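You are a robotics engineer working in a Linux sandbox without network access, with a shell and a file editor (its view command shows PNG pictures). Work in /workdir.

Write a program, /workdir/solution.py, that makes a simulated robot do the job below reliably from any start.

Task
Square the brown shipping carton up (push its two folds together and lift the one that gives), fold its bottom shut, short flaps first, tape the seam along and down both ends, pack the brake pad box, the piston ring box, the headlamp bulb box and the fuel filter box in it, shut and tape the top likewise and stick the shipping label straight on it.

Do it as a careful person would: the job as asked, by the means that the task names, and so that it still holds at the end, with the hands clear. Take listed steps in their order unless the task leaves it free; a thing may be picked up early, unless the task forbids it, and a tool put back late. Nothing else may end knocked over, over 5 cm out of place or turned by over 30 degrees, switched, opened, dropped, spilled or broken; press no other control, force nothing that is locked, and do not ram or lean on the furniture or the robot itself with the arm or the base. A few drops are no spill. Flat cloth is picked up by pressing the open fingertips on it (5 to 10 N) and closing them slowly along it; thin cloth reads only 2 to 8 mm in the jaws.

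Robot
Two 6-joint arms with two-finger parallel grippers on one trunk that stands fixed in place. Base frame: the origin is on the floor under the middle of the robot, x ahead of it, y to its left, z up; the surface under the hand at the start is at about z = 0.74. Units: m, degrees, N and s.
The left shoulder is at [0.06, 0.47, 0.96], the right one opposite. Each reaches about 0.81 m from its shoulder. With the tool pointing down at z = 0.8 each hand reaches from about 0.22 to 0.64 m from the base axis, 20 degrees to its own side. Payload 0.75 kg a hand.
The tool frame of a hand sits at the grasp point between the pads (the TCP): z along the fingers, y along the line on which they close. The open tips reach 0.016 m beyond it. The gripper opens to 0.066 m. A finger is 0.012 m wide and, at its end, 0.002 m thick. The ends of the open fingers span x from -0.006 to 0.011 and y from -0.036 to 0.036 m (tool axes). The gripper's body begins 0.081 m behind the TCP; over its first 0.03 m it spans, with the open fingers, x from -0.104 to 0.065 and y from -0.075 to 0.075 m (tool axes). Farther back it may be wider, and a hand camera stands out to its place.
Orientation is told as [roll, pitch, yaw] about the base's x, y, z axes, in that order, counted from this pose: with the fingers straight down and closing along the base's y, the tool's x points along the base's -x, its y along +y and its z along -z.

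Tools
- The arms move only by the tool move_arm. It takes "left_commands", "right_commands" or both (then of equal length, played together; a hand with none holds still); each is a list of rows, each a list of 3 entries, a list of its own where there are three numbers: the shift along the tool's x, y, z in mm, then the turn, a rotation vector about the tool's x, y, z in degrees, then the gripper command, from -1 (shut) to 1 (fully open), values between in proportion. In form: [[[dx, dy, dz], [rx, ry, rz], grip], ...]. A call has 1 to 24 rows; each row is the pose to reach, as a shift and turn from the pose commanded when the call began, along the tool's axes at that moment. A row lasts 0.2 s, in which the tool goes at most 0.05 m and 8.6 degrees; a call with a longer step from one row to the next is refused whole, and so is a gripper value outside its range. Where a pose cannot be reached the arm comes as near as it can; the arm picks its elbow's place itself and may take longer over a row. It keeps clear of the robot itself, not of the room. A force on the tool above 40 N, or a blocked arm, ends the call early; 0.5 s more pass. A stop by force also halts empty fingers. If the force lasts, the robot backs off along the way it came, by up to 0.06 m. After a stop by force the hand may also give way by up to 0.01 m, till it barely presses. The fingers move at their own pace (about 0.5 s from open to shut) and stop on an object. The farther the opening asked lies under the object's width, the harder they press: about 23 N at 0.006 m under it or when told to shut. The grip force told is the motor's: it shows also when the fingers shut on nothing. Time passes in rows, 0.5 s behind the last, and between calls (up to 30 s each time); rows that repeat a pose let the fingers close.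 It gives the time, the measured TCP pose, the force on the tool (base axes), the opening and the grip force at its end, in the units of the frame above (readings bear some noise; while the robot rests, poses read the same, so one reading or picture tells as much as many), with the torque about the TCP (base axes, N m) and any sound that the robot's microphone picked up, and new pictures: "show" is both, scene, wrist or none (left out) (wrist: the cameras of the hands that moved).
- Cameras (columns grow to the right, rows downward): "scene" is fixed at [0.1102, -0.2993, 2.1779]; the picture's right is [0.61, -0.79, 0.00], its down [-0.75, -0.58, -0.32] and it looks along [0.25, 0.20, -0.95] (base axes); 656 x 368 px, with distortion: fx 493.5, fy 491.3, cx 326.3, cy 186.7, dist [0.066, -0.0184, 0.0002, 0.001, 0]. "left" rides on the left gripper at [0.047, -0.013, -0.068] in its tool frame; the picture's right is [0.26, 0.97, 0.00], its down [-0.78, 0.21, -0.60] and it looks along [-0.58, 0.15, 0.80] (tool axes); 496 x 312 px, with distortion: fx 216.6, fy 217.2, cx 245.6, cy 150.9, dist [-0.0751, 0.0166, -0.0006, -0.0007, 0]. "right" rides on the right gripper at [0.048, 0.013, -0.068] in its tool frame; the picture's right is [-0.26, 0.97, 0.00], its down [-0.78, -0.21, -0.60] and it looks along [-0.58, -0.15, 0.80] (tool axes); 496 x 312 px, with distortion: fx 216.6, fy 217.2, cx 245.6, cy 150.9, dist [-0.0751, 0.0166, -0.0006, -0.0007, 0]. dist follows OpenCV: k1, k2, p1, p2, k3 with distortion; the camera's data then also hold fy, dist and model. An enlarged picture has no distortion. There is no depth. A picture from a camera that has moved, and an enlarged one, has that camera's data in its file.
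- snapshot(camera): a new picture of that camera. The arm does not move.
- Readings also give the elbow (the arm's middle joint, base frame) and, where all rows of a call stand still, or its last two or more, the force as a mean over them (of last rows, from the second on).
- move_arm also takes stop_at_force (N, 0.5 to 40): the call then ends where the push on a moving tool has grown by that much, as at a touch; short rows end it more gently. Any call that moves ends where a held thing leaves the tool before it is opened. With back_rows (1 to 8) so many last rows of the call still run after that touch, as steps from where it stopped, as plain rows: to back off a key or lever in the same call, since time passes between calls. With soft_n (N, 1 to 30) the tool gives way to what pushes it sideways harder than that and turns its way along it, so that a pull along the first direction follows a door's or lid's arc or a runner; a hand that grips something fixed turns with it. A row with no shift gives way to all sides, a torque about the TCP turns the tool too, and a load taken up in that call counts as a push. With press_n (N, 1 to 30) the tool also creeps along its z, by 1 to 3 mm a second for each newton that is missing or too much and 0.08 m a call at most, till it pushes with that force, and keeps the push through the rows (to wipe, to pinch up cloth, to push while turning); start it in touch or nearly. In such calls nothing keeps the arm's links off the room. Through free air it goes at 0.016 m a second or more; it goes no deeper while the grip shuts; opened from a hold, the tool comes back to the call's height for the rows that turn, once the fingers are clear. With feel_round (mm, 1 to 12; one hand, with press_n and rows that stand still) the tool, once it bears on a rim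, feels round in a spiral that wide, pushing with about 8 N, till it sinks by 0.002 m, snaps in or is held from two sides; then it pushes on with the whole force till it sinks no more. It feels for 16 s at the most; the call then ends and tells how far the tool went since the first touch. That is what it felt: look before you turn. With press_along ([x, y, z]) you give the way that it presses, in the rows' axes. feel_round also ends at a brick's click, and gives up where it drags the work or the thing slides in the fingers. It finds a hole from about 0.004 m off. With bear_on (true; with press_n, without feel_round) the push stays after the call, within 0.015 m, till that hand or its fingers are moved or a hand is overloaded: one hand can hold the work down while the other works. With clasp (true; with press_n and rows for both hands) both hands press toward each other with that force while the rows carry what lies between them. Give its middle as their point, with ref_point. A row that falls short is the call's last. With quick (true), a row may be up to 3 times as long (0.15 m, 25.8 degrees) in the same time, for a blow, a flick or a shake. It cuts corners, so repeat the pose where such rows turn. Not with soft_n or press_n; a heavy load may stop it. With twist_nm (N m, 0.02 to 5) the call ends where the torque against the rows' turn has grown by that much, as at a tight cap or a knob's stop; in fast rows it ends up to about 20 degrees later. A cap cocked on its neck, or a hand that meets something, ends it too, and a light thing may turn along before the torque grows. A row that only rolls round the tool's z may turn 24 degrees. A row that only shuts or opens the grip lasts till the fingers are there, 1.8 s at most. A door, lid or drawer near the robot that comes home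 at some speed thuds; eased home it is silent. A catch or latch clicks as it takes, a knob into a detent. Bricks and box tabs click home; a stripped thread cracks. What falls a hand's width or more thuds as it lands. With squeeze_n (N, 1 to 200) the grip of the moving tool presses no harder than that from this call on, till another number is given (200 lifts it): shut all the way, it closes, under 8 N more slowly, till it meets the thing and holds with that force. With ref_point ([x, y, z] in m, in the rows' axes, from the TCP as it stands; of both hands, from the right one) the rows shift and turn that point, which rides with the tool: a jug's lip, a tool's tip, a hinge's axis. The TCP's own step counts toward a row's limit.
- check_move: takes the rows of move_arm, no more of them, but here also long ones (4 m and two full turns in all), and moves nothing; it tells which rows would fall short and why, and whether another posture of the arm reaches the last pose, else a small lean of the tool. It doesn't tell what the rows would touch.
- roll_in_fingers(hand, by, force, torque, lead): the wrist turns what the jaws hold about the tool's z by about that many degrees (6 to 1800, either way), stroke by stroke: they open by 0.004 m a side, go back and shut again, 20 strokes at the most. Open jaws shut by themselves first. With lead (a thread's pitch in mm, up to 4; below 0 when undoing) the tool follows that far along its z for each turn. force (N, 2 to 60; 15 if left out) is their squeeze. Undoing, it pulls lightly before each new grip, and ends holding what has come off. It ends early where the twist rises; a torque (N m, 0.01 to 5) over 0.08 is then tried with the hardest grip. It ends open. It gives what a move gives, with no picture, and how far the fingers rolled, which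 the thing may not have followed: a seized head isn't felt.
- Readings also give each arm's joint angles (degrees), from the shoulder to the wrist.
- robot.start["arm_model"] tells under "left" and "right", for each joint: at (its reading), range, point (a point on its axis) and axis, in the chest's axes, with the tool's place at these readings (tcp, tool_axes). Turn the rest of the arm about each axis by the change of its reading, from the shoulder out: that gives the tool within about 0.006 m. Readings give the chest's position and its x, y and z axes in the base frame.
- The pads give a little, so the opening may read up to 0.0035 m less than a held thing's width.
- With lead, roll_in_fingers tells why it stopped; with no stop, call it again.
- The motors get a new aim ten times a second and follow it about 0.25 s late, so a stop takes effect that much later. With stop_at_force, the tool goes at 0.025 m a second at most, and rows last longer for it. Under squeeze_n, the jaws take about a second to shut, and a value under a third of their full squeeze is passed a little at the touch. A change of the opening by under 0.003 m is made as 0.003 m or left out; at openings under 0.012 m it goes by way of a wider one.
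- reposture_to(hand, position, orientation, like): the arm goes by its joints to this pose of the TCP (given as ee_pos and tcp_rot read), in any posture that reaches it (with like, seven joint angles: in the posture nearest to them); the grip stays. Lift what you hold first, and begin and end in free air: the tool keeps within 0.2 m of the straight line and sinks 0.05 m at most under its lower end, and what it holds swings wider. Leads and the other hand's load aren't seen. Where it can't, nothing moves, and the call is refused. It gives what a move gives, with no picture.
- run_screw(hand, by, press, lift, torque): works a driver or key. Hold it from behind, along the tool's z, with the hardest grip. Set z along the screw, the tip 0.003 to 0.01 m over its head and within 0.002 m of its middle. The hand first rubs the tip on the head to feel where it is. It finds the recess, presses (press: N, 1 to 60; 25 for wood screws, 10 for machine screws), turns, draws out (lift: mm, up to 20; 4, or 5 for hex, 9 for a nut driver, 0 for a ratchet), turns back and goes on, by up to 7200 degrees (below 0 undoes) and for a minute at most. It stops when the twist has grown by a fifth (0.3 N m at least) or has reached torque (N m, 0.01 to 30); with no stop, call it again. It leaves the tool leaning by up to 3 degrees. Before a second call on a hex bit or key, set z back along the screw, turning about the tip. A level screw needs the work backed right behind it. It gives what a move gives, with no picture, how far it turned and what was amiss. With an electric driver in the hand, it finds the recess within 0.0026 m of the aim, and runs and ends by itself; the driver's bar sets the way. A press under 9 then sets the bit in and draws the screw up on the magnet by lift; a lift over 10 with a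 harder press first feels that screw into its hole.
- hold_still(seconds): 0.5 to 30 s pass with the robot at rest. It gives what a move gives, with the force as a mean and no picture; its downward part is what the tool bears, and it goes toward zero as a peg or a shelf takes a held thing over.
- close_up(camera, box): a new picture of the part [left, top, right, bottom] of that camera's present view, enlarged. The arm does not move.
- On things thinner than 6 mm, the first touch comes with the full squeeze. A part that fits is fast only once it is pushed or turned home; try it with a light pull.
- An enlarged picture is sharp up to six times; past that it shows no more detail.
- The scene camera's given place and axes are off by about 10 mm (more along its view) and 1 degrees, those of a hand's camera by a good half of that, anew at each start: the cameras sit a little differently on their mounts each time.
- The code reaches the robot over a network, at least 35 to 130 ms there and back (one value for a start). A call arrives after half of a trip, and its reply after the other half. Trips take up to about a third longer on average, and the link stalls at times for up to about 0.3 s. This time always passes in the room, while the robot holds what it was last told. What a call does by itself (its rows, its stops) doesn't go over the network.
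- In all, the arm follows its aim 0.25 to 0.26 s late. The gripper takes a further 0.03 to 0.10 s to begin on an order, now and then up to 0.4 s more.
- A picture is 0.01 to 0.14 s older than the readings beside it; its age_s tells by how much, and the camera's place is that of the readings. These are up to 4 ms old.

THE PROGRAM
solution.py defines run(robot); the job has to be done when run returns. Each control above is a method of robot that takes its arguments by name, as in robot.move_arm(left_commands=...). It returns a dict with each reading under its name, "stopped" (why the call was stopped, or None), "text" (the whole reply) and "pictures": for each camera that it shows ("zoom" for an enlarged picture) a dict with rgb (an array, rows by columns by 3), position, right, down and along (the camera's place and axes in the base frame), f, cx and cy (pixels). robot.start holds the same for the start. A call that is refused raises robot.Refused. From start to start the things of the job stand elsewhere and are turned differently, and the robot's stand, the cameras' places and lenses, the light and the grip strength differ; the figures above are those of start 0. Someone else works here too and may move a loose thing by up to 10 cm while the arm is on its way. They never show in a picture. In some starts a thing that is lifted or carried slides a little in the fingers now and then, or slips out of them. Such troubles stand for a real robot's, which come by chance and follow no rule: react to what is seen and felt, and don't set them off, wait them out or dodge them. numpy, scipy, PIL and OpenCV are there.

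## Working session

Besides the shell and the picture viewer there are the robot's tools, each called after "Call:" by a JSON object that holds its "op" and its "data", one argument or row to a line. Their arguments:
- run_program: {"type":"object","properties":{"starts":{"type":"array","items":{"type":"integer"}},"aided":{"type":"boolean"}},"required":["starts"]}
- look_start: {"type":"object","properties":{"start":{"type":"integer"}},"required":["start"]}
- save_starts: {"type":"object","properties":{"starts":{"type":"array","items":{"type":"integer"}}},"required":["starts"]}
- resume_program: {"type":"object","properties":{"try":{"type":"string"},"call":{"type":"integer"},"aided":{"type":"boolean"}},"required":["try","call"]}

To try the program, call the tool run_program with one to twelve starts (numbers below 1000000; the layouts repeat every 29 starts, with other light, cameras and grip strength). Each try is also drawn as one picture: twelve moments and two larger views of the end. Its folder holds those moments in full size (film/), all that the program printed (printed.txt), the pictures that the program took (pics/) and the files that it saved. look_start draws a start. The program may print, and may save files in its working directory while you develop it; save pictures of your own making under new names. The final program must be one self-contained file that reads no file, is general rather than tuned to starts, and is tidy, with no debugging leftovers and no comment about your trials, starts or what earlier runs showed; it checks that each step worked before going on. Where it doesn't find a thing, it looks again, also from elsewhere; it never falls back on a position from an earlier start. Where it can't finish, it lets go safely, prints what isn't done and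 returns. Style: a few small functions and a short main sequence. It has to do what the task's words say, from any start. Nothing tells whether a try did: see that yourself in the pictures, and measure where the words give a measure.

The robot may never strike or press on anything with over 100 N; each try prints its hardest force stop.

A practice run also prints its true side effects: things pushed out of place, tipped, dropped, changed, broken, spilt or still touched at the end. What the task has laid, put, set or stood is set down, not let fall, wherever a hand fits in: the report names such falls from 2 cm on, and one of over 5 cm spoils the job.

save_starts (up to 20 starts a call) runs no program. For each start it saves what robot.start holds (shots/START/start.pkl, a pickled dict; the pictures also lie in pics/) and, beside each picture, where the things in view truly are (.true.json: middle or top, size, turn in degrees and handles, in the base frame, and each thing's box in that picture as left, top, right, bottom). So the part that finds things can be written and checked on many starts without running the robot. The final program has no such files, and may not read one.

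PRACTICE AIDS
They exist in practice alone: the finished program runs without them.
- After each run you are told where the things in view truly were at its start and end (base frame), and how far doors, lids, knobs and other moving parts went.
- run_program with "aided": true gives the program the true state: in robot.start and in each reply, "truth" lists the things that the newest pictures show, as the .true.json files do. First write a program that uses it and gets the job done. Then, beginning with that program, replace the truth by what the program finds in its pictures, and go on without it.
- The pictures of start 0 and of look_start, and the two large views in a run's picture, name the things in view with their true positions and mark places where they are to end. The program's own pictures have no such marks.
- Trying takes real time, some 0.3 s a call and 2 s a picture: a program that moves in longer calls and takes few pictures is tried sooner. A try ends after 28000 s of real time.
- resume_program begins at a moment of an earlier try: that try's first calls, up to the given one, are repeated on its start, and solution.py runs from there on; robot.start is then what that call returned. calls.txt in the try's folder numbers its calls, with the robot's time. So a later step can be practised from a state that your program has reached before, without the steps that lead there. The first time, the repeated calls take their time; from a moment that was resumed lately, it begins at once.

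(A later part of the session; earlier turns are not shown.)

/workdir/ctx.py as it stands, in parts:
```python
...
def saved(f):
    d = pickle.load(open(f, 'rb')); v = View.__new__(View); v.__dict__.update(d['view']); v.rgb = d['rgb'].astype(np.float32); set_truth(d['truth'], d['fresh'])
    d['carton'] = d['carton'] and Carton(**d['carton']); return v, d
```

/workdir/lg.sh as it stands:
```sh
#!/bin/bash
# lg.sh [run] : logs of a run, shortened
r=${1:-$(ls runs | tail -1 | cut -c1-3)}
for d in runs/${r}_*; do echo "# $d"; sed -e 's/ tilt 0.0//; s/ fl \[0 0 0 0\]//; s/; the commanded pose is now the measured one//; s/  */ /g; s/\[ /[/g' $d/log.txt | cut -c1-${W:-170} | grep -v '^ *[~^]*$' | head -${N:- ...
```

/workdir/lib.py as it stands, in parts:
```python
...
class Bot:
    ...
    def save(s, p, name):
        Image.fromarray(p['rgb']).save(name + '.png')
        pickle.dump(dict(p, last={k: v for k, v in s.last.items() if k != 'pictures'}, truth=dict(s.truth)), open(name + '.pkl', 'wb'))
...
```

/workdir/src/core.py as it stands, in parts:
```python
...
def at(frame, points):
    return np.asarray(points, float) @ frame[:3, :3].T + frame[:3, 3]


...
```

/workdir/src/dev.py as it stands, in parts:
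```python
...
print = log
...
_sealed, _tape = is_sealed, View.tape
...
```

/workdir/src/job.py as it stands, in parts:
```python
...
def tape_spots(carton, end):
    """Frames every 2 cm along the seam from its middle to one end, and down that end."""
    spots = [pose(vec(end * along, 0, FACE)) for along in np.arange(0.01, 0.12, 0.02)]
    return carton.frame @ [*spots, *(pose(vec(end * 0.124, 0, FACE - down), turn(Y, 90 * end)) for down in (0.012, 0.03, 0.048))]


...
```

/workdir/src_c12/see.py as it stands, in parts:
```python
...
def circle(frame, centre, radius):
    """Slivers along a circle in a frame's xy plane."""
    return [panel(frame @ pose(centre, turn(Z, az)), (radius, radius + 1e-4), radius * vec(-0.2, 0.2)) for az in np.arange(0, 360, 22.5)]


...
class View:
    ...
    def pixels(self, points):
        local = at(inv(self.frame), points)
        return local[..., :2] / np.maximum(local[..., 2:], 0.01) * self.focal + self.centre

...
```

Call:
{"op": "run_program", "data": {
  "starts": [34,42,44,56,25,28],
  "aided": true
}}

```text
start 34: the program ran to its end; ended at 2421 s after 1484 calls; force stops 0; side effects: none; picture: runs/139_start34/film.png
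truly, at the start (base frame, m): brake pad box middle [0.373, -0.493, 0.764], turned 89.0 degrees; brown shipping carton inside top [0.421, 0.065, 0.828], turned -85.0 degrees; piston ring box middle [0.473, -0.488, 0.76], turned 96.0 degrees; headlamp bulb box middle [0.365, -0.343, 0.769], turned 94.0 degrees; fuel filter box middle [0.465, -0.338, 0.768], turned 91.0 degrees; shipping label middle [0.499, 0.465, 0.824], turned -87.0 degrees; brown shipping carton left bottom flap middle [0.373, 0.096, 0.749], turned to 0.0 degrees (shut 90.0, open 0.0); brown shipping carton front bottom flap middle [0.372, 0.061, 0.742], turned to 0.0 degrees (shut 90.0, open 0.0); brown shipping carton back bottom flap middle [0.386, -0.109, 0.752], turned to 0.0 degrees (shut 90.0, open 0.0); brown shipping carton left wall middle [0.463, 0.103, 0.749], turned to 2.0 degrees (shut 90.0, open 0.0); spares board middle [0.418, -0.406, 0.75], turned 3.0 degrees; brown shipping carton back wall middle [0.48, -0.101, 0.752], turned to 178.0 degrees (shut 90.0, open 0.0); brown shipping carton left top flap middle [0.552, 0.111, 0.749], turned to 0.0 degrees (shut 90.0, open 0.0); brown shipping carton front top flap middle [0.559, 0.076, 0.742], turned to 0.0 degrees (shut 90.0, open 0.0); red tape gun middle [0.445, 0.315, 0.778], turned 3.0 degrees; brown shipping carton back top flap middle [0.573, -0.093, 0.752], turned to 0.0 degrees (shut 90.0, open 0.0)
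truly, at the end (base frame, m): brown shipping carton middle [0.432, -0.053, 0.792], turned -137.0 degrees; shipping label middle [0.499, 0.465, 0.824], turned -87.0 degrees; brown shipping carton left top flap middle [0.43, 0.06, 0.838], turned to 91.0 degrees (shut 90.0, open 0.0); brown shipping carton right top flap middle [0.312, -0.044, 0.839], turned to 90.2 degrees (shut 90.0, open 0.0); brown shipping carton left wall middle [0.46, 0.091, 0.792], turned to 87.7 degrees (shut 90.0, open 0.0); brown shipping carton right wall middle [0.282, -0.075, 0.792], turned to 87.7 degrees (shut 90.0, open 0.0); red tape gun middle [0.451, 0.314, 0.778], turned 5.0 degrees; brown shipping carton back top flap middle [0.339, 0.038, 0.843], turned to 90.0 degrees (shut 90.0, open 0.0); brown shipping carton front top flap middle [0.403, -0.022, 0.843], turned to 90.3 degrees (shut 90.0, open 0.0); brown shipping carton back wall middle [0.31, 0.07, 0.792], turned to 92.3 degrees (shut 90.0, open 0.0); tape board middle [0.443, 0.38, 0.75], turned -87.0 degrees; label feeder middle [0.525, 0.466, 0.786], turned -87.0 degrees; spares board middle [0.418, -0.407, 0.75], turned 3.0 degrees; carton leaflet middle [0.761, -0.027, 0.873], turned -80.0 degrees
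truly, parts that move: brown shipping carton left bottom flap turns from 90 (shut) to 0 (open) degrees: 0 at the start, 0 to 153 on the way, 89.8 at the end; brown shipping carton front bottom flap turns from 90 (shut) to 0 (open) degrees: 0 at the start, -43.5 to 90.3 on the way, 90 at the end; brown shipping carton back bottom flap turns from 90 (shut) to 0 (open) degrees: 0 at the start, -44.1 to 90.3 on the way, 90 at the end; brown shipping carton left wall turns from 90 (shut) to 0 (open) degrees: 2 at the start, 2 to 135 on the way, 87.7 at the end; brown shipping carton back wall turns from 90 (shut) to 0 (open) degrees: 178 at the start, 45 to 178 on the way, 92.3 at the end; brown shipping carton left top flap turns from 90 (shut) to 0 (open) degrees: 0 at the start, 0 to 154 on the way, 91 at the end; brown shipping carton front top flap turns from 90 (shut) to 0 (open) degrees: 0 at the start, -45.9 to 90.3 on the way, 90.3 at the end; brown shipping carton back top flap turns from 90 (shut) to 0 (open) degrees: 0 at the start, -43.4 to 90.3 on the way, 90 at the end

start 42: the program ran to its end; ended at 1008 s after 575 calls; force stops 0; side effects: none; picture: runs/139_start42/film.png
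truly, at the start (base frame, m): brake pad box middle [0.389, -0.589, 0.764], turned 86.0 degrees; brown shipping carton inside top [0.358, -0.017, 0.828], turned -90.0 degrees; piston ring box middle [0.489, -0.589, 0.76], turned 93.0 degrees; headlamp bulb box middle [0.39, -0.439, 0.769], turned 91.0 degrees; fuel filter box middle [0.49, -0.439, 0.768], turned 88.0 degrees; shipping label middle [0.499, 0.373, 0.824], turned -90.0 degrees; brown shipping carton left bottom flap middle [0.313, 0.018, 0.749], turned to 0.0 degrees (shut 90.0, open 0.0); brown shipping carton left wall middle [0.403, 0.018, 0.749], turned to 2.0 degrees (shut 90.0, open 0.0); brown shipping carton front bottom flap middle [0.309, -0.017, 0.742], turned to 0.0 degrees (shut 90.0, open 0.0); brown shipping carton left top flap middle [0.493, 0.018, 0.749], turned to 0.0 degrees (shut 90.0, open 0.0); brown shipping carton front top flap middle [0.497, -0.017, 0.742], turned to 0.0 degrees (shut 90.0, open 0.0); brown shipping carton back bottom flap middle [0.309, -0.187, 0.752], turned to 0.0 degrees (shut 90.0, open 0.0); brown shipping carton back wall middle [0.403, -0.187, 0.752], turned to 178.0 degrees (shut 90.0, open 0.0); spares board middle [0.44, -0.504, 0.75], turned 0.0 degrees; red tape gun middle [0.438, 0.226, 0.778], turned 0.0 degrees; brown shipping carton back top flap middle [0.497, -0.187, 0.752], turned to 0.0 degrees (shut 90.0, open 0.0)
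truly, at the end (base frame, m): brown shipping carton middle [0.294, 0.041, 0.876], turned -144.0 degrees; brake pad box middle [0.389, -0.589, 0.764], turned 86.0 degrees; brown shipping carton inside top [0.345, -0.029, 0.921], turned -144.0 degrees; piston ring box middle [0.489, -0.589, 0.76], turned 93.0 degrees; headlamp bulb box middle [0.39, -0.439, 0.769], turned 91.0 degrees; fuel filter box middle [0.49, -0.439, 0.768], turned 88.0 degrees; shipping label middle [0.499, 0.373, 0.824], turned -90.0 degrees; brown shipping carton left bottom flap middle [0.406, 0.016, 0.922], turned to 92.0 degrees (shut 90.0, open 0.0); brown shipping carton right bottom flap middle [0.28, -0.079, 0.923], turned to 90.4 degrees (shut 90.0, open 0.0); brown shipping carton right wall middle [0.244, -0.103, 0.876], turned to 87.8 degrees (shut 90.0, open 0.0); brown shipping carton left wall middle [0.441, 0.04, 0.876], turned to 87.8 degrees (shut 90.0, open 0.0); brown shipping carton front bottom flap middle [0.32, 0.006, 0.927], turned to 90.2 degrees (shut 90.0, open 0.0); brown shipping carton back bottom flap middle [0.366, -0.068, 0.927], turned to 90.3 degrees (shut 90.0, open 0.0); brown shipping carton right top flap middle [0.244, -0.103, 0.787], turned to -0.0 degrees (shut 90.0, open 0.0); brown shipping carton left top flap middle [0.441, 0.04, 0.787], turned to -0.0 degrees (shut 90.0, open 0.0); brown shipping carton back wall middle [0.391, -0.103, 0.876], turned to 92.2 degrees (shut 90.0, open 0.0)
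truly, parts that move: brown shipping carton left bottom flap turns from 90 (shut) to 0 (open) degrees: 0 at the start, 0 to 155.1 on the way, 92 at the end; brown shipping carton left wall turns from 90 (shut) to 0 (open) degrees: 2 at the start, 2 to 135 on the way, 87.8 at the end; brown shipping carton front bottom flap turns from 90 (shut) to 0 (open) degrees: 0 at the start, -45.1 to 90.4 on the way, 90.2 at the end; brown shipping carton left top flap turns from 90 (shut) to 0 (open) degrees: 0 at the start, 0 to 0 on the way, -0 at the end; brown shipping carton front top flap turns from 90 (shut) to 0 (open) degrees: 0 at the start, -1 to 2.9 on the way, 0.4 at the end; brown shipping carton back bottom flap turns from 90 (shut) to 0 (open) degrees: 0 at the start, -43.2 to 90.3 on the way, 90.3 at the end; brown shipping carton back wall turns from 90 (shut) to 0 (open) degrees: 178 at the start, 45 to 178 on the way, 92.2 at the end; brown shipping carton back top flap turns from 90 (shut) to 0 (open) degrees: 0 at the start, -1.8 to 1.6 on the way, 0.1 at the end

start 44: the program ran to its end; ended at 443 s after 206 calls; force stops 2, the hardest at 42 N; side effects: spares carton right top is still touched; spares carton front top is still touched; picture: runs/139_start44/film.png
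truly, at the start (base frame, m): brake pad box middle [0.449, -0.461, 0.764], turned -91.0 degrees; brown shipping carton inside top [0.301, -0.066, 0.828], turned -87.0 degrees; piston ring box middle [0.349, -0.467, 0.76], turned -84.0 degrees; headlamp bulb box middle [0.458, -0.611, 0.769], turned -86.0 degrees; fuel filter box middle [0.358, -0.617, 0.768], turned -89.0 degrees; shipping label middle [0.468, 0.368, 0.824], turned -87.0 degrees; brown shipping carton left wall middle [0.344, -0.029, 0.749], turned to 2.0 degrees (shut 90.0, open 0.0); brown shipping carton left top flap middle [0.434, -0.025, 0.749], turned to 0.0 degrees (shut 90.0, open 0.0); brown shipping carton left bottom flap middle [0.254, -0.033, 0.749], turned to 0.0 degrees (shut 90.0, open 0.0); brown shipping carton front top flap middle [0.439, -0.06, 0.742], turned to 0.0 degrees (shut 90.0, open 0.0); brown shipping carton front bottom flap middle [0.252, -0.069, 0.742], turned to 0.0 degrees (shut 90.0, open 0.0); brown shipping carton right bottom flap middle [0.266, -0.273, 0.745], turned to -0.0 degrees (shut 90.0, open 0.0); brown shipping carton back bottom flap middle [0.26, -0.238, 0.752], turned to 0.0 degrees (shut 90.0, open 0.0); red tape gun middle [0.415, 0.218, 0.778], turned 3.0 degrees; brown shipping carton back wall middle [0.354, -0.234, 0.752], turned to 178.0 degrees (shut 90.0, open 0.0); spares board middle [0.404, -0.549, 0.75], turned -177.0 degrees
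truly, at the end (base frame, m): brown shipping carton middle [0.245, -0.066, 0.95], turned -133.0 degrees; brake pad box middle [0.449, -0.461, 0.764], turned -91.0 degrees; brown shipping carton inside top [0.318, -0.13, 0.958], turned -133.0 degrees; piston ring box middle [0.349, -0.467, 0.76], turned -84.0 degrees; headlamp bulb box middle [0.458, -0.611, 0.769], turned -86.0 degrees; fuel filter box middle [0.358, -0.617, 0.768], turned -89.0 degrees; shipping label middle [0.468, 0.368, 0.824], turned -87.0 degrees; brown shipping carton right bottom flap middle [0.261, -0.216, 1.038], turned to 18.2 degrees (shut 90.0, open 0.0); brown shipping carton front bottom flap middle [0.28, -0.055, 1.034], turned to -23.6 degrees (shut 90.0, open 0.0); brown shipping carton back bottom flap middle [0.381, -0.225, 0.972], turned to -22.8 degrees (shut 90.0, open 0.0); brown shipping carton right wall middle [0.208, -0.222, 0.968], turned to 79.6 degrees (shut 90.0, open 0.0); brown shipping carton back wall middle [0.326, -0.211, 0.9], turned to 100.4 degrees (shut 90.0, open 0.0); brown shipping carton left bottom flap middle [0.409, -0.057, 0.959], turned to -1.2 degrees (shut 90.0, open 0.0); brown shipping carton left wall middle [0.363, -0.055, 0.881], turned to 79.6 degrees (shut 90.0, open 0.0); brown shipping carton right top flap middle [0.163, -0.22, 0.89], turned to 0.9 degrees (shut 90.0, open 0.0); brown shipping carton front top flap middle [0.198, -0.064, 0.868], turned to 0.5 degrees (shut 90.0, open 0.0)
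truly, parts that move: brown shipping carton left wall turns from 90 (shut) to 0 (open) degrees: 2 at the start, 2 to 135 on the way, 79.6 at the end; brown shipping carton left top flap turns from 90 (shut) to 0 (open) degrees: 0 at the start, 0 to 0 on the way, -0 at the end; brown shipping carton left bottom flap turns from 90 (shut) to 0 (open) degrees: 0 at the start, -12.7 to 17 on the way, -1.2 at the end; brown shipping carton front top flap turns from 90 (shut) to 0 (open) degrees: 0 at the start, -1.2 to 1 on the way, 0.5 at the end; brown shipping carton front bottom flap turns from 90 (shut) to 0 (open) degrees: 0 at the start, -45.7 to 0.2 on the way, -23.6 at the end; brown shipping carton right bottom flap turns from 90 (shut) to 0 (open) degrees: -0 at the start, -6.2 to 48.9 on the way, 18.2 at the end; brown shipping carton back bottom flap turns from 90 (shut) to 0 (open) degrees: 0 at the start, -43.6 to 0.2 on the way, -22.8 at the end; brown shipping carton back wall turns from 90 (shut) to 0 (open) degrees: 178 at the start, 45 to 178 on the way, 100.4 at the end

start 56: the program ran to its end; ended at 765 s after 346 calls; force stops 2, the hardest at 42 N; side effects: none; picture: runs/139_start56/film.png
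truly, at the start (base frame, m): brake pad box middle [0.511, -0.202, 0.764], turned -38.0 degrees; brown shipping carton inside top [0.438, 0.194, 0.828], turned -90.0 degrees; piston ring box middle [0.455, -0.285, 0.76], turned -31.0 degrees; headlamp bulb box middle [0.635, -0.287, 0.769], turned -33.0 degrees; fuel filter box middle [0.578, -0.37, 0.768], turned -36.0 degrees; shipping label middle [0.605, 0.572, 0.824], turned -90.0 degrees; brown shipping carton left bottom flap middle [0.392, 0.23, 0.749], turned to 0.0 degrees (shut 90.0, open 0.0); brown shipping carton front bottom flap middle [0.388, 0.195, 0.742], turned to 0.0 degrees (shut 90.0, open 0.0); brown shipping carton left wall middle [0.482, 0.229, 0.749], turned to 2.0 degrees (shut 90.0, open 0.0); brown shipping carton back bottom flap middle [0.387, 0.025, 0.752], turned to 0.0 degrees (shut 90.0, open 0.0); brown shipping carton back wall middle [0.481, 0.024, 0.752], turned to 178.0 degrees (shut 90.0, open 0.0); brown shipping carton left top flap middle [0.572, 0.229, 0.749], turned to 0.0 degrees (shut 90.0, open 0.0); brown shipping carton front top flap middle [0.576, 0.194, 0.742], turned to 0.0 degrees (shut 90.0, open 0.0); red tape gun middle [0.543, 0.426, 0.778], turned 0.0 degrees; spares board middle [0.553, -0.292, 0.75], turned -124.0 degrees; brown shipping carton back top flap middle [0.575, 0.024, 0.752], turned to 0.0 degrees (shut 90.0, open 0.0)
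truly, at the end (base frame, m): brown shipping carton middle [0.659, 0.218, 0.742], turned -93.0 degrees; brake pad box middle [0.511, -0.202, 0.764], turned -38.0 degrees; brown shipping carton inside top [0.614, 0.221, 0.828], turned -93.0 degrees; piston ring box middle [0.455, -0.285, 0.76], turned -31.0 degrees; headlamp bulb box middle [0.635, -0.287, 0.769], turned -33.0 degrees; fuel filter box middle [0.578, -0.37, 0.768], turned -36.0 degrees; shipping label middle [0.605, 0.578, 0.824], turned -90.0 degrees; brown shipping carton left wall middle [0.662, 0.266, 0.788], turned to 30.4 degrees (shut 90.0, open 0.0); brown shipping carton left bottom flap middle [0.572, 0.271, 0.788], turned to 1.0 degrees (shut 90.0, open 0.0); brown shipping carton left top flap middle [0.752, 0.26, 0.788], turned to 0.6 degrees (shut 90.0, open 0.0); red tape gun middle [0.544, 0.434, 0.778], turned 0.0 degrees; brown shipping carton back bottom flap middle [0.557, 0.077, 0.83], turned to 1.5 degrees (shut 90.0, open 0.0); brown shipping carton right bottom flap middle [0.558, 0.029, 0.784], turned to -1.3 degrees (shut 90.0, open 0.0); brown shipping carton front bottom flap middle [0.565, 0.224, 0.742], turned to 0.5 degrees (shut 90.0, open 0.0); brown shipping carton back wall middle [0.65, 0.072, 0.832], turned to 149.6 degrees (shut 90.0, open 0.0); brown shipping carton front top flap middle [0.753, 0.213, 0.742], turned to 0.7 degrees (shut 90.0, open 0.0)
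truly, parts that move: brown shipping carton left bottom flap turns from 90 (shut) to 0 (open) degrees: 0 at the start, 0 to 3.8 on the way, 1 at the end; brown shipping carton front bottom flap turns from 90 (shut) to 0 (open) degrees: 0 at the start, 0 to 0.9 on the way, 0.5 at the end; brown shipping carton left wall turns from 90 (shut) to 0 (open) degrees: 2 at the start, 2 to 86.4 on the way, 30.4 at the end; brown shipping carton back bottom flap turns from 90 (shut) to 0 (open) degrees: 0 at the start, 0 to 9.2 on the way, 1.5 at the end; brown shipping carton back wall turns from 90 (shut) to 0 (open) degrees: 178 at the start, 93.6 to 178 on the way, 149.6 at the end; brown shipping carton left top flap turns from 90 (shut) to 0 (open) degrees: 0 at the start, 0 to 0.7 on the way, 0.6 at the end; brown shipping carton front top flap turns from 90 (shut) to 0 (open) degrees: 0 at the start, -0.3 to 0.7 on the way, 0.7 at the end; brown shipping carton back top flap turns from 90 (shut) to 0 (open) degrees: 0 at the start, 0 to 0.2 on the way, 0.2 at the end

start 25: the program ran to its end; ended at 973 s after 532 calls; force stops 3, the hardest at 40 N; side effects: none; picture: runs/139_start25/film.png
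truly, at the start (base frame, m): brake pad box middle [0.453, -0.349, 0.764], turned -9.0 degrees; brown shipping carton inside top [0.433, 0.005, 0.828], turned -97.0 degrees; piston ring box middle [0.445, -0.448, 0.76], turned -2.0 degrees; headlamp bulb box middle [0.603, -0.361, 0.769], turned -4.0 degrees; fuel filter box middle [0.595, -0.46, 0.768], turned -7.0 degrees; shipping label middle [0.594, 0.409, 0.824], turned -88.0 degrees; brown shipping carton left bottom flap middle [0.392, 0.045, 0.749], turned to 0.0 degrees (shut 90.0, open 0.0); brown shipping carton front bottom flap middle [0.384, 0.011, 0.742], turned to 0.0 degrees (shut 90.0, open 0.0); brown shipping carton left wall middle [0.481, 0.034, 0.749], turned to 2.0 degrees (shut 90.0, open 0.0); brown shipping carton left top flap middle [0.57, 0.023, 0.749], turned to 0.0 degrees (shut 90.0, open 0.0); brown shipping carton back bottom flap middle [0.363, -0.158, 0.752], turned to 0.0 degrees (shut 90.0, open 0.0); brown shipping carton front top flap middle [0.57, -0.012, 0.742], turned to 0.0 degrees (shut 90.0, open 0.0); red tape gun middle [0.538, 0.26, 0.778], turned 2.0 degrees; brown shipping carton back wall middle [0.456, -0.169, 0.752], turned to 178.0 degrees (shut 90.0, open 0.0); laundry basket middle [0.565, -0.845, 0.782], turned -90.0 degrees; orange work t-shirt middle [0.582, -0.843, 0.788], its own corners (two of the hem, then the upper outer ends) [[0.581, -0.715, 0.754], [0.607, -0.851, 0.746], [0.46, -0.74, 0.745], [0.647, -0.764, 0.745]], the middle of its top edge [0.553, -0.972, 0.749], 13% lying open
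truly, at the end (base frame, m): brown shipping carton middle [0.352, 0.057, 0.876], turned -134.0 degrees; brake pad box middle [0.453, -0.349, 0.764], turned -9.0 degrees; piston ring box middle [0.445, -0.448, 0.76], turned -2.0 degrees; headlamp bulb box middle [0.603, -0.361, 0.769], turned -4.0 degrees; fuel filter box middle [0.595, -0.46, 0.768], turned -7.0 degrees; shipping label middle [0.595, 0.409, 0.824], turned -88.0 degrees; red tape gun middle [0.446, 0.029, 0.978], turned 42.0 degrees; brown shipping carton left bottom flap middle [0.466, 0.052, 0.921], turned to 92.7 degrees (shut 90.0, open 0.0); brown shipping carton left wall middle [0.497, 0.082, 0.876], turned to 87.7 degrees (shut 90.0, open 0.0); brown shipping carton right bottom flap middle [0.358, -0.063, 0.919], turned to 96.2 degrees (shut 90.0, open 0.0); brown shipping carton right wall middle [0.327, -0.093, 0.876], turned to 87.7 degrees (shut 90.0, open 0.0); brown shipping carton front bottom flap middle [0.383, 0.027, 0.927], turned to 90.4 degrees (shut 90.0, open 0.0); brown shipping carton back bottom flap middle [0.441, -0.038, 0.927], turned to 90.4 degrees (shut 90.0, open 0.0); brown shipping carton left top flap middle [0.497, 0.082, 0.787], turned to 0.2 degrees (shut 90.0, open 0.0); brown shipping carton right top flap middle [0.327, -0.093, 0.787], turned to 0.0 degrees (shut 90.0, open 0.0); brown shipping carton back wall middle [0.472, -0.068, 0.876], turned to 92.3 degrees (shut 90.0, open 0.0)
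truly, parts that move: brown shipping carton left bottom flap turns from 90 (shut) to 0 (open) degrees: 0 at the start, 0 to 155.8 on the way, 92.7 at the end; brown shipping carton front bottom flap turns from 90 (shut) to 0 (open) degrees: 0 at the start, -43 to 90.4 on the way, 90.4 at the end; brown shipping carton left wall turns from 90 (shut) to 0 (open) degrees: 2 at the start, 2 to 133.2 on the way, 87.7 at the end; brown shipping carton left top flap turns from 90 (shut) to 0 (open) degrees: 0 at the start, 0 to 0.3 on the way, 0.2 at the end; brown shipping carton back bottom flap turns from 90 (shut) to 0 (open) degrees: 0 at the start, -43.1 to 90.5 on the way, 90.4 at the end; brown shipping carton front top flap turns from 90 (shut) to 0 (open) degrees: 0 at the start, -2.2 to 2.6 on the way, 1.6 at the end; brown shipping carton back wall turns from 90 (shut) to 0 (open) degrees: 178 at the start, 46.8 to 178 on the way, 92.3 at the end; brown shipping carton back top flap turns from 90 (shut) to 0 (open) degrees: 0 at the start, -2.5 to 4.1 on the way, -1.3 at the end

start 28: the program ran to its end; ended at 459 s after 204 calls; force stops 0; side effects: spares carton right bottom is still touched; picture: runs/139_start28/film.png
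truly, at the start (base frame, m): brake pad box middle [0.443, -0.271, 0.764], turned 13.0 degrees; brown shipping carton inside top [0.452, 0.163, 0.828], turned -98.0 degrees; piston ring box middle [0.472, -0.367, 0.76], turned 20.0 degrees; headlamp bulb box middle [0.587, -0.227, 0.769], turned 18.0 degrees; fuel filter box middle [0.616, -0.323, 0.768], turned 15.0 degrees; shipping label middle [0.605, 0.556, 0.824], turned -95.0 degrees; brown shipping carton front bottom flap middle [0.403, 0.171, 0.742], turned to 0.0 degrees (shut 90.0, open 0.0); brown shipping carton left bottom flap middle [0.412, 0.205, 0.749], turned to 0.0 degrees (shut 90.0, open 0.0); brown shipping carton back bottom flap middle [0.378, 0.003, 0.752], turned to 0.0 degrees (shut 90.0, open 0.0); brown shipping carton left wall middle [0.501, 0.192, 0.749], turned to 2.0 degrees (shut 90.0, open 0.0); brown shipping carton back wall middle [0.471, -0.011, 0.752], turned to 178.0 degrees (shut 90.0, open 0.0); brown shipping carton left top flap middle [0.59, 0.178, 0.749], turned to 0.0 degrees (shut 90.0, open 0.0); brown shipping carton front top flap middle [0.589, 0.143, 0.742], turned to 0.0 degrees (shut 90.0, open 0.0); brown shipping carton back top flap middle [0.564, -0.025, 0.752], turned to 0.0 degrees (shut 90.0, open 0.0); red tape gun middle [0.532, 0.415, 0.778], turned -5.0 degrees
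truly, at the end (base frame, m): brown shipping carton middle [0.457, -0.158, 1.032], turned -37.0 degrees; brake pad box middle [0.443, -0.271, 0.764], turned 13.0 degrees; brown shipping carton inside top [0.427, -0.071, 1.065], turned -37.0 degrees; piston ring box middle [0.472, -0.367, 0.76], turned 20.0 degrees; headlamp bulb box middle [0.587, -0.227, 0.769], turned 18.0 degrees; fuel filter box middle [0.616, -0.323, 0.768], turned 15.0 degrees; shipping label middle [0.605, 0.556, 0.824], turned -95.0 degrees; brown shipping carton right bottom flap middle [0.444, -0.088, 1.145], turned to 79.3 degrees (shut 90.0, open 0.0); brown shipping carton front bottom flap middle [0.37, -0.169, 1.059], turned to -24.3 degrees (shut 90.0, open 0.0); brown shipping carton right wall middle [0.509, -0.103, 1.165], turned to 87.7 degrees (shut 90.0, open 0.0); brown shipping carton back bottom flap middle [0.401, 0.032, 1.107], turned to -23.3 degrees (shut 90.0, open 0.0); brown shipping carton left bottom flap middle [0.404, -0.054, 0.995], turned to 93.5 degrees (shut 90.0, open 0.0); brown shipping carton back wall middle [0.483, 0.009, 1.073], turned to 92.3 degrees (shut 90.0, open 0.0); brown shipping carton right top flap middle [0.593, -0.109, 1.134], turned to 0.0 degrees (shut 90.0, open 0.0); brown shipping carton left wall middle [0.432, -0.045, 0.941], turned to 87.7 degrees (shut 90.0, open 0.0); brown shipping carton front top flap middle [0.545, -0.163, 1.001], turned to 1.1 degrees (shut 90.0, open 0.0)
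truly, parts that move: brown shipping carton front bottom flap turns from 90 (shut) to 0 (open) degrees: 0 at the start, -46.5 to 0.2 on the way, -24.3 at the end; brown shipping carton left bottom flap turns from 90 (shut) to 0 (open) degrees: 0 at the start, 0 to 157.2 on the way, 93.5 at the end; brown shipping carton back bottom flap turns from 90 (shut) to 0 (open) degrees: 0 at the start, -44.7 to 0 on the way, -23.3 at the end; brown shipping carton left wall turns from 90 (shut) to 0 (open) degrees: 2 at the start, 2 to 134.1 on the way, 87.7 at the end; brown shipping carton back wall turns from 90 (shut) to 0 (open) degrees: 178 at the start, 45.9 to 178 on the way, 92.3 at the end; brown shipping carton left top flap turns from 90 (shut) to 0 (open) degrees: 0 at the start, 0 to 0 on the way, 0 at the end; brown shipping carton front top flap turns from 90 (shut) to 0 (open) degrees: 0 at the start, -2.1 to 1.1 on the way, 1.1 at the end; brown shipping carton back top flap turns from 90 (shut) to 0 (open) degrees: 0 at the start, 0 to 3.5 on the way, 3.5 at the end
```

```bash
cd /workdir && N=60 W=150 ./lg.sh 139 | grep -v "offsets\|spares board"
```

```text
# runs/139_start25
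== 0 survey 0 t=0
 3 (0.460,-0.105) az 83 sh 2 lying m 24 
 55 tape gun [438 236] 3 m 26 err [-7 -4 0] 1
== 1 square_up 57 t=137
 59 (0.459,-0.089) az 83 sh 2 lying m 39 
 68 (0.441,-0.071) az 83 sh 2 lying m 38 gauge [-7. -3. -0.]
 NOTE 85 stopped in row 12 (right hand): the force on the tool passed its limit at 40 N (the readings are from after the stop)
 92 (0.447,-0.076) az 82 sh 88 lying fl [0 1 -2 0] m 37 
 wrist (0.447,-0.077) az 81 sh 85 lying fl [0 2 -1 1] 
== 2 stand_up 97 t=233
 115 (0.403,0.008) az 53 sh 77 fl [4 -2 -1 1] m 46 
== 3 spread 115 t=268
 139 (0.414,0.002) az 46 sh 90 fl [4 -2 -23 -24] m 63 
== 4 fold_short_flaps 139 t=321
 171 (0.406,-0.010) az 47 sh 88 fl [97 100 -23 -24] m 59 
== 5 shut_and_tape 171 t=378
 held [6 0 7] f5 [4 2 -1] f7 [3 6 0] f5 [2 3 -10] f5.5
 322 (0.406,-0.010) az 45 sh 88 m 42 
 BARE tape [58 58 57 56 56 37 20 18 16] [57 58 57 56 57 55 1 46 48]
 334 (0.405,-0.010) az 46 sh 88 fl [90 90 54 43] m 44 !! TRUE (0.413,-0.008) az 46 sh 88 fl [97 93 90 90]
 364 tape gun [448 235] 1 m 27 err [-8 -4 0] 1
 NOTE 398 stopped in row 3 (left hand): the arm was blocked
 NOTE 400 stopped in row 2 (left hand): the force on the tool passed its limit at 40 N (the readings are from after the stop)
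 NOTE 401 stopped in row 11 (left hand): the force on the tool passed its limit at 40 N (the readings are from after the stop)
 held [4 0 6] f5
Trouble in trying to shut and tape the carton: stopped in row 11 (left hand): the force on the tool passed its limit at 40 N (the readings are from af
 NOTE 402 stopped in row 2 (left hand): the force on the tool changed by as much as was asked; the commanded pose now lies on the row's line, as far a
 NOTE 404 stopped in row 3 (left hand): the held thing left the tool
 411 (0.406,-0.010) az 46 sh 88 m 22 
 BARE tape [72 45 67 53 47 7 0 0 0] [73 74 73 74 38 23 1 48 48]
 423 (0.406,-0.009) az 46 sh 87 fl [90 86 55 44] m 25 !! TRUE (0.413,-0.007) az 46 sh 88 fl [96 93 90 90]
Trouble in trying to fold the long flaps: a long flap is not down
 459 (0.406,-0.010) az 46 sh 88 fl [91 92 54 52] m 26 !! TRUE (0.414,-0.008) az 46 sh 88 fl [96 93 90 90]
Trouble in trying to fold the long flaps: a long flap is not down
 491 (0.405,-0.009) az 46 sh 88 fl [90 90 54 53] m 26 !! TRUE (0.413,-0.007) az 46 sh 88 fl [96 93 90 90]
Trouble in trying to fold the long flaps: a long flap is not down
Trouble in trying to shut and tape the carton: could not fold the long flaps
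 523 (0.405,-0.008) az 45 sh 88 m 20 
 BARE tape [72 65 64 58 48 16 0 0 0] [73 74 74 74 47 52 1 49 50]
FAILED could not shut and tape the carton
== end call 532 t 973.1
# runs/139_start28
== 0 survey 0 t=0
 4 (0.485,0.061) az 81 sh 2 lying m 26 
 66 tape gun [432 406] -4 m 28 err [-5 0 0] 1
== 1 square_up 68 t=168
 70 (0.479,0.074) az 81 sh 2 lying m 38 
 79 (0.430,0.055) az 87 sh 2 lying fl [0 -1 0 0] m 39 
Trouble in trying to square the carton up: a fingertip slipped off its fold
 98 (0.426,0.027) az 90 sh 1 lying fl [0 -4 0 0] m 41 
 119 (0.431,0.097) az 90 sh 82 lying fl [2 2 0 1] m 40 
 wrist (0.430,0.090) az 90 sh 86 lying fl [3 2 0 1] 
== 2 stand_up 124 t=301
 127 (0.430,0.091) az 90 sh 86 lying fl [2 2 0 1] m 44 
 144 (0.402,0.080) az 60 sh 75 fl [1 1 0 0] m 51 gauge [-4. 2. 0.]
== 3 spread 144 t=337
 167 (0.411,0.062) az 49 sh 91 fl [1 -1 -23 -27] m 62 
== 4 fold_short_flaps 167 t=392
 204 carton NOT FOUND [-7, -5, -3]
FAILED the carton was not found
== end call 204 t 458.8
# runs/139_start34
== 0 survey 0 t=0
 4 (0.481,0.011) az 94 sh 2 lying m 25 
 67 tape gun [356 295] 4 m 29 err [4 2 0] 1
== 1 square_up 69 t=169
 71 (0.477,-0.014) az 94 sh 2 lying m 41 
 80 (0.436,-0.009) az 95 sh 2 lying fl [0 -1 0 0] m 39 
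Trouble in trying to square the carton up: no room for a finger beside a fold
Trouble in trying to square the carton up: no room for a finger beside a fold
 123 (0.435,-0.000) az 95 sh 2 lying fl [0 -1 0 0] m 39 
Trouble in trying to square the carton up: no room for a finger beside a fold
 144 (0.439,-0.013) az 95 sh 2 lying fl [0 -1 0 0] m 40 
Trouble in trying to square the carton up: no room for a finger beside a fold
Trouble in trying to square the carton up: no room for a finger beside a fold
 186 (0.438,-0.005) az 95 sh 2 lying fl [0 -1 0 0] m 40 
Trouble in trying to square the carton up: no room for a finger beside a fold
Trouble in trying to square the carton up: no room for a finger beside a fold
 228 (0.442,-0.012) az 95 sh 2 lying fl [0 -1 0 0] m 39 
Trouble in trying to square the carton up: no room for a finger beside a fold
Trouble in trying to square the carton up: no room for a finger beside a fold
 270 (0.441,-0.003) az 95 sh 2 lying fl [0 -1 0 0] m 39 
 291 (0.447,-0.013) az 94 sh 89 lying fl [2 1 -3 8] m 39 
 wrist (0.447,-0.014) az 94 sh 88 lying fl [2 1 0 5] 
== 2 stand_up 296 t=655
 317 (0.382,0.061) az 51 sh 76 fl [1 0 -2 -3] m 49 gauge [4. 3. -0.]
== 3 spread 317 t=690
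 343 (0.380,0.059) az 46 sh 93 fl [0 0 -22 -24] m 58 
== 4 fold_short_flaps 343 t=744
 375 (0.377,0.058) az 46 sh 89 fl [91 95 -22 -25] m 56 
== 5 shut_and_tape 375 t=797
 held [0 0 13] f5 [1 0 9] f5.5 [-1 6 19] f5 [-2 1 11] f3
 538 (0.377,0.060) az 46 sh 89 m 36 
 BARE tape [54 54 53 53 51 46 0 0 17] [54 55 55 56 56 56 0 56 55]
 552 (0.378,0.060) az 46 sh 87 fl [90 90 49 51] m 54 !! TRUE (0.374,0.056) az 46 sh 88
 582 tape gun [363 293] 2 m 26 err [4 2 0] 0
 held [0 0 13] f5 [1 -1 10] f5.5 [-2 5 21] f5 [-4 -3 12] f5.5
 700 (0.378,0.060) az 46 sh 87 m 35 
 BARE tape [54 54 54 52 52 47 0 0 14] [55 55 56 56 56 56 62 58 55]
 712 (0.378,0.059) az 46 sh 88 fl [90 90 49 51] m 55 !! TRUE (0.374,0.055) az 46 sh 88
 held [1 -1 8] f5 [2 1 7] f3
 819 (0.377,0.060) az 46 sh 88 m 38 
 tape [53 54 53 51 51 45 13 16 14] [54 55 55 56 56 55 62 59 56]
== 6 tip_over 828 t=1430
 862 (0.439,-0.028) az 89 sh 92 lying based fl [0 1 1 5] m 51 
== 7 stand_up 862 t=1481
 882 (0.391,0.011) az 40 sh 92 based fl [2 -1 -2 -1] m 43 
== 8 spread 882 t=1515
 907 (0.379,0.015) az 43 sh 92 based fl [2 0 -24 -23] m 64 
== 9 pack 907 t=1558
 917 brake pad box [376 -491] 90 m 7 err [4 3 0] 1
 944 brake pad box [406 -14] 45 m 7 err [2 3 1] 0
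 955 piston ring box [477 -485] 95 m 8 err [5 4 0] -1
 985 piston ring box [349 43] 43 m 8 err [0 1 3] 1
 996 headlamp bulb box [365 -342] 94 m 8 err [1 3 0] 0
 1036 headlamp bulb box [376 16] 44 m 6 err [1 3 3] 1
 1047 fuel filter box [470 -335] 91 m 7 err [6 4 0] 0
 1072 fuel filter box [373 13] 133 m 7 err [1 2 3] 0
 pad [4 -57 -31] y3 ring [3 58 -37] y-0 t3 bulb [4 0 -28] y-0 t3 filter [0 1 11] y90 t3
== 10 fold_short_flaps 1073 t=1807
# runs/139_start42
== 0 survey 0 t=0
 4 (0.406,-0.105) az 89 sh 2 lying m 21 
 60 tape gun [341 207] 1 m 28 err [-3 -2 0] 1
== 1 square_up 62 t=158
 64 (0.399,-0.104) az 90 sh 2 lying m 33 
 89 (0.406,-0.115) az 88 sh 89 lying fl [0 0 0 1] m 67 
 wrist (0.407,-0.117) az 87 sh 90 lying fl [5 0 0 2] 
== 2 stand_up 94 t=244
 115 (0.341,-0.027) az 43 sh 75 fl [1 -1 -1 -2] m 34 gauge [-4. 0. -1.]
== 3 spread 115 t=284
 138 (0.342,-0.027) az 38 sh 93 fl [-1 -1 -24 -25] m 49 
== 4 fold_short_flaps 138 t=336
 168 (0.337,-0.028) az 39 sh 88 fl [88 95 -24 -24] m 55 
== 5 shut_and_tape 168 t=394
 held [3 0 2] f5 [5 -1 3] f7 [-1 17 20] f5 [-4 1 14] f5.5
 326 (0.339,-0.032) az 36 sh 88 m 48 
 BARE tape [60 59 59 60 59 60 0 0 0] [60 60 59 60 58 56 64 60 59]
 340 (0.339,-0.032) az 36 sh 87 fl [89 90 46 54] m 49 !! TRUE (0.343,-0.032) az 36 sh 88 fl [91 92 90 90]
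 371 tape gun [351 211] -2 m 23 err [-3 -2 0] 0
 held [0 2 16] f5 [2 1 13] f5.5
 448 (0.338,-0.030) az 36 sh 87 m 43 
 BARE tape [60 59 59 59 58 60 0 0 0] [61 60 60 59 58 55 63 61 59]
 460 (0.338,-0.031) az 36 sh 88 fl [90 90 46 53] m 44 !! TRUE (0.342,-0.030) az 36 sh 88 fl [90 92 90 90]
 held [4 2 2] f5 [4 0 5] f7
 566 (0.339,-0.031) az 36 sh 88 m 47 
 BARE tape [59 59 58 60 58 60 0 0 0] [60 60 59 58 58 56 63 61 59]
FAILED could not shut and tape the carton
== end call 575 t 1007.6
# runs/139_start44
== 0 survey 0 t=0
 3 (0.342,-0.147) az 93 sh 2 lying m 23 [-7. 2. 0.]
 61 tape gun [322 196] 5 m 25 err [-1 1 0] 1
== 1 square_up 63 t=149
 65 (0.352,-0.147) az 93 sh 2 lying m 35 
 74 (0.382,-0.140) az 92 sh 2 lying m 33 
Trouble in trying to square the carton up: the folds did not give
 95 (0.390,-0.133) az 92 sh 2 lying m 33 gauge [2. 2. 1.]
 116 (0.399,-0.111) az 92 sh 76 lying m 35 !! TRUE (0.397,-0.134) az 91 sh 90 lying fl [0 1 0 0]
 wrist (0.398,-0.132) az 92 sh 89 lying fl [0 1 0 0] 
== 2 stand_up 121 t=275
 124 (0.398,-0.131) az 92 sh 89 lying fl [1 2 -4 4] m 35 
 143 (0.344,-0.036) az 46 sh 75 fl [2 0 -3 -2] m 37 
== 3 spread 143 t=309
 167 (0.343,-0.039) az 38 sh 93 fl [2 0 -23 -24] m 61 
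== 4 fold_short_flaps 167 t=359
 NOTE 186 stopped in row 3 (right hand): the force on the tool passed its limit at 42 N (the readings are from after the stop)
 NOTE 187 stopped in row 12 (right hand): the force on the tool passed its limit at 40 N (the readings are from after the stop)
Trouble in trying to fold the short flaps: stopped in row 12 (right hand): the force on the tool passed its limit at 40 N (the readings are from after
 NOTE 188 stopped in row 6 (left hand): the held thing left the tool
 NOTE 191 stopped in row 5 (left hand): the held thing left the tool
 206 carton NOT FOUND [-9, -5, -4]
FAILED the carton was not found
== end call 206 t 442.5
# runs/139_start56
== 0 survey 0 t=0
 4 (0.488,0.094) az 90 sh 2 lying m 23 
 60 tape gun [451 400] 0 m 27 err [1 -8 0] -1
== 1 square_up 62 t=153
 64 (0.481,0.102) az 89 sh 2 lying m 32 
 73 (0.427,0.087) az 94 sh 2 lying m 26 gauge [-1. -6. -0.]
 95 (0.452,0.136) az 87 sh 31 lying fl [0 1 0 0] m 32 
 wrist (0.454,0.136) az 87 sh 30 lying fl [0 1 0 0] 
 123 (0.484,0.137) az 87 sh 30 lying fl [0 1 0 0] m 36 
 wrist (0.486,0.136) az 88 sh 31 lying fl [0 1 1 0] 
 151 (0.483,0.107) az 81 sh 24 lying fl [0 1 0 0] m 33 
 wrist (0.485,0.106) az 80 sh 23 lying fl [0 2 1 0] 
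 179 (0.530,0.134) az 85 sh 28 lying fl [1 2 0 0] m 32 
 wrist (0.530,0.130) az 84 sh 31 lying fl [1 1 0 0] 
 NOTE 202 stopped in row 16 (right hand): the force on the tool passed its limit at 42 N (the readings are from after the stop)
 NOTE 204 stopped in row 5 (right hand): the force on the tool passed its limit at 40 N (the readings are from after the stop)
Trouble in trying to square the carton up: stopped in row 5 (right hand): the force on the tool passed its limit at 40 N (the readings are from after 
 210 (0.565,0.142) az 90 sh 31 lying fl [1 1 0 1] m 36 
 wrist (0.567,0.142) az 90 sh 30 lying fl [1 1 0 1] 
 237 (0.596,0.141) az 88 sh 30 lying fl [1 0 -1 3] m 39 
 wrist (0.599,0.140) az 88 sh 30 lying fl [1 1 1 2] 
 NOTE 256 stopped in row 2 (left hand): the arm was blocked (hand on something outside)
Trouble in trying to square the carton up: stopped in row 2 (left hand): the arm was blocked (hand on something outside)
 264 (0.600,0.060) az 84 sh 31 lying fl [1 1 -2 2] m 35 
 wrist (0.602,0.059) az 83 sh 30 lying fl [0 0 -1 2] 
 289 (0.623,0.140) az 88 sh 30 lying fl [1 -1 -1 3] m 43 
 wrist (0.626,0.140) az 88 sh 31 lying fl [1 0 1 4] 
 NOTE 308 stopped in row 3 (left hand): the arm was blocked (hand on something outside)
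Trouble in trying to square the carton up: stopped in row 3 (left hand): the arm was blocked (hand on something outside)
 316 (0.629,0.059) az 83 sh 31 lying fl [1 -1 -2 4] m 36 
 wrist (0.631,0.058) az 82 sh 31 lying fl [1 0 -1 5] 
 NOTE 336 right hand out of reach, approached as far as the arm can: row 17 (row 17: the arm can't take that pose from this posture; short by 0.004 m 
 341 (0.651,0.136) az 86 sh 31 lying fl [1 -1 -2 4] m 41 
 wrist (0.655,0.137) az 86 sh 31 lying fl [1 -1 -2 5] 
FAILED could not square the carton up
== end call 346 t 762.4
```

```bash
cd /workdir && export OMP_NUM_THREADS=1 && N=200 W=150 ./lg.sh 139 | sed -n '/139_start34/,/139_start42/p' | tail -n +61; ls runs/139_start42/*is_sealed* runs/139_start34/*is_sealed* | tr '\n' ' '; cat t11.py; cat > t14.py <<'EOF'
exec(open('ctx.py').read())
ims = []
for f in sys.argv[1:]:
    f = glob.glob(f'runs/{f}*')[0]; v, d = saved(f); c = d['carton']; im = v.rgb.clip(0, 255).astype(np.uint8).copy(); im[v.covered > 0] = im[v.covered > 0] * .7 + np.array((0, 0, 70))
    vals = []
    for e in (1, -1):
        for s in tape_spots(c, e):
            t = _tape(v, s); vals.append(round(100 * t))
            for a in (-.04, -.01, .01, .04): cv2.circle(im, v.pixels(at(s, (0, a, 0))).round().astype(int).tolist(), 1, (0, 255, 0) if t > .07 else (255, 0, 0), -1)
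    print(f[5:], vals); ims.append(cv2.resize(im, (496, 312)))
rows = [np.hstack(ims[i:i + 3] + [np.zeros_like(ims[0])] * (3 - len(ims[i:i + 3]))) for i in range(0, len(ims), 3)]
Image.fromarray(np.vstack(rows)).save('v/a.png')
EOF
```

```text
== 10 fold_short_flaps 1073 t=1807
 1103 (0.374,0.012) az 43 sh 92 based fl [91 94 -25 -23] m 63 
== 11 shut_and_tape 1103 t=1854
 held [2 -1 5] f8 [3 -2 2] f3 [1 4 4] f8 [1 -1 -3] f5.5
 1256 (0.374,0.012) az 43 sh 92 based m 41 
 BARE tape [53 53 52 52 51 47 0 0 0] [53 53 55 54 55 54 58 56 57]
 1270 (0.374,0.012) az 43 sh 93 based fl [90 90 49 50] m 54 !! TRUE (0.371,0.009) az 43 sh 92 based
 1298 tape gun [364 290] 6 m 29 err [4 2 0] 0
 held [2 -1 9] f8 [5 0 5] f7
 1366 (0.375,0.012) az 43 sh 93 based m 40 
 BARE tape [54 53 52 51 51 45 0 0 0] [54 54 55 55 54 54 59 57 57]
 1378 (0.375,0.012) az 43 sh 93 based fl [89 89 50 50] m 53 !! TRUE (0.371,0.008) az 43 sh 92 based
 held [1 1 6] f8 [3 -2 3] f7
 1475 (0.375,0.012) az 43 sh 93 based m 40 
 BARE tape [54 53 52 51 51 47 0 0 0] [54 54 55 54 54 54 58 57 56]
FAILED could not shut and tape the carton
== end call 1484 t 2421.4
# runs/139_start42
runs/139_start34/0537_is_sealed_scene.pkl runs/139_start34/0539_is_sealed_scene.pkl runs/139_start34/0545_is_sealed_right.pkl runs/139_start34/0549_is_sealed_left.pkl runs/139_start34/0699_is_sealed_scene.pkl runs/139_start34/0701_is_sealed_scene.pkl runs/139_start34/0705_is_sealed_right.pkl runs/139_start34/0709_is_sealed_left.pkl runs/139_start34/0818_is_sealed_scene.pkl runs/139_start34/0820_is_sealed_scene.pkl runs/139_start34/0824_is_sealed_right.pkl runs/139_start34/0828_is_sealed_left.pkl runs/139_start34/1255_is_sealed_scene.pkl runs/139_start34/1257_is_sealed_scene.pkl runs/139_start34/1263_is_sealed_right.pkl runs/139_start34/1267_is_sealed_left.pkl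 runs/139_start34/1365_is_sealed_scene.pkl runs/139_start34/1367_is_sealed_scene.pkl runs/139_start34/1371_is_sealed_right.pkl runs/139_start34/1375_is_sealed_left.pkl runs/139_start34/1474_is_sealed_scene.pkl runs/139_start34/1476_is_sealed_scene.pkl runs/139_start34/1480_is_sealed_right.pkl runs/139_start34/1484_is_sealed_left.pkl runs/139_start42/0325_is_sealed_scene.pkl runs/139_start42/0327_is_sealed_scene.pkl runs/139_start42/0333_is_sealed_right.pkl runs/139_start42/0337_is_sealed_left.pkl runs/139_start42/0447_is_sealed_scene.pkl runs/139_start42/0449_is_sealed_scene.pkl runs/139_start42/0453_is_sealed_right.pkl runs/139_start42/0457_is_sealed_left.pkl runs/139_start42/0565_is_sealed_scene.pkl runs/139_start42/0567_is_sealed_scene.pkl runs/139_start42/0571_is_sealed_right.pkl runs/139_start42/0575_is_sealed_left.pkl exec(open('ctx.py').read())
fs = sorted(glob.glob(f'runs/{sys.argv[1]}/*{sys.argv[2]}*.pkl'))[slice(*eval(sys.argv[3]))] if len(sys.argv) > 3 else sorted(glob.glob(f'runs/{sys.argv[1]}/*{sys.argv[2]}*.pkl'))
ims = []
for f in fs:
    v, d = saved(f); im = v.rgb.astype(np.uint8).copy(); im[cv2.Canny(v.covered * 255, 50, 100) > 0] = (255, 0, 255); ims.append(im)
montage(ims, 3, 'v/a.png', (496, 312), [f.split('/')[-1][:-4] for f in fs])
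```

```bash
cd /workdir && export OMP_NUM_THREADS=1 && python3 t14.py 139_start34/0539 139_start34/0545 139_start34/0549 139_start42/0327 139_start42/0333 139_start42/0337 139_start25/032[3]_is 139_start25/03[23]?_is_sealed_right 139_start25/03[23]?_is_sealed_left
```

```text
139_start34/0539_is_sealed_scene.pkl [8, 9, 14, 21, 27, 33, 0, 0, 0, 11, 15, 18, 20, 20, 19, 0, 0, 0]
139_start34/0545_is_sealed_right.pkl [54, 54, 53, 53, 51, 46, 0, 0, 0, 54, 55, 55, 56, 56, 56, 0, 56, 55]
139_start34/0549_is_sealed_left.pkl [0, 0, 0, 0, 42, 35, 0, 0, 17, 0, 0, 0, 0, 0, 0, 0, 0, 0]
139_start42/0327_is_sealed_scene.pkl [55, 56, 56, 58, 59, 60, 0, 0, 0, 53, 51, 49, 47, 44, 42, 64, 60, 56]
139_start42/0333_is_sealed_right.pkl [60, 59, 59, 60, 59, 50, 0, 0, 0, 60, 60, 59, 60, 58, 56, 0, 0, 59]
139_start42/0337_is_sealed_left.pkl [0, 0, 0, 0, 48, 39, 0, 0, 0, 0, 0, 0, 0, 0, 0, 0, 0, 0]
139_start25/0323_is_sealed_scene.pkl [23, 19, 14, 10, 8, 8, 0, 0, 0, 28, 30, 33, 34, 34, 32, 0, 0, 0]
139_start25/0327_is_sealed_right.pkl [58, 58, 57, 56, 56, 0, 0, 0, 0, 57, 58, 57, 56, 57, 55, 1, 46, 48]
139_start25/0331_is_sealed_left.pkl [0, 0, 0, 0, 0, 37, 20, 18, 16, 0, 0, 0, 0, 0, 0, 0, 0, 0]
```

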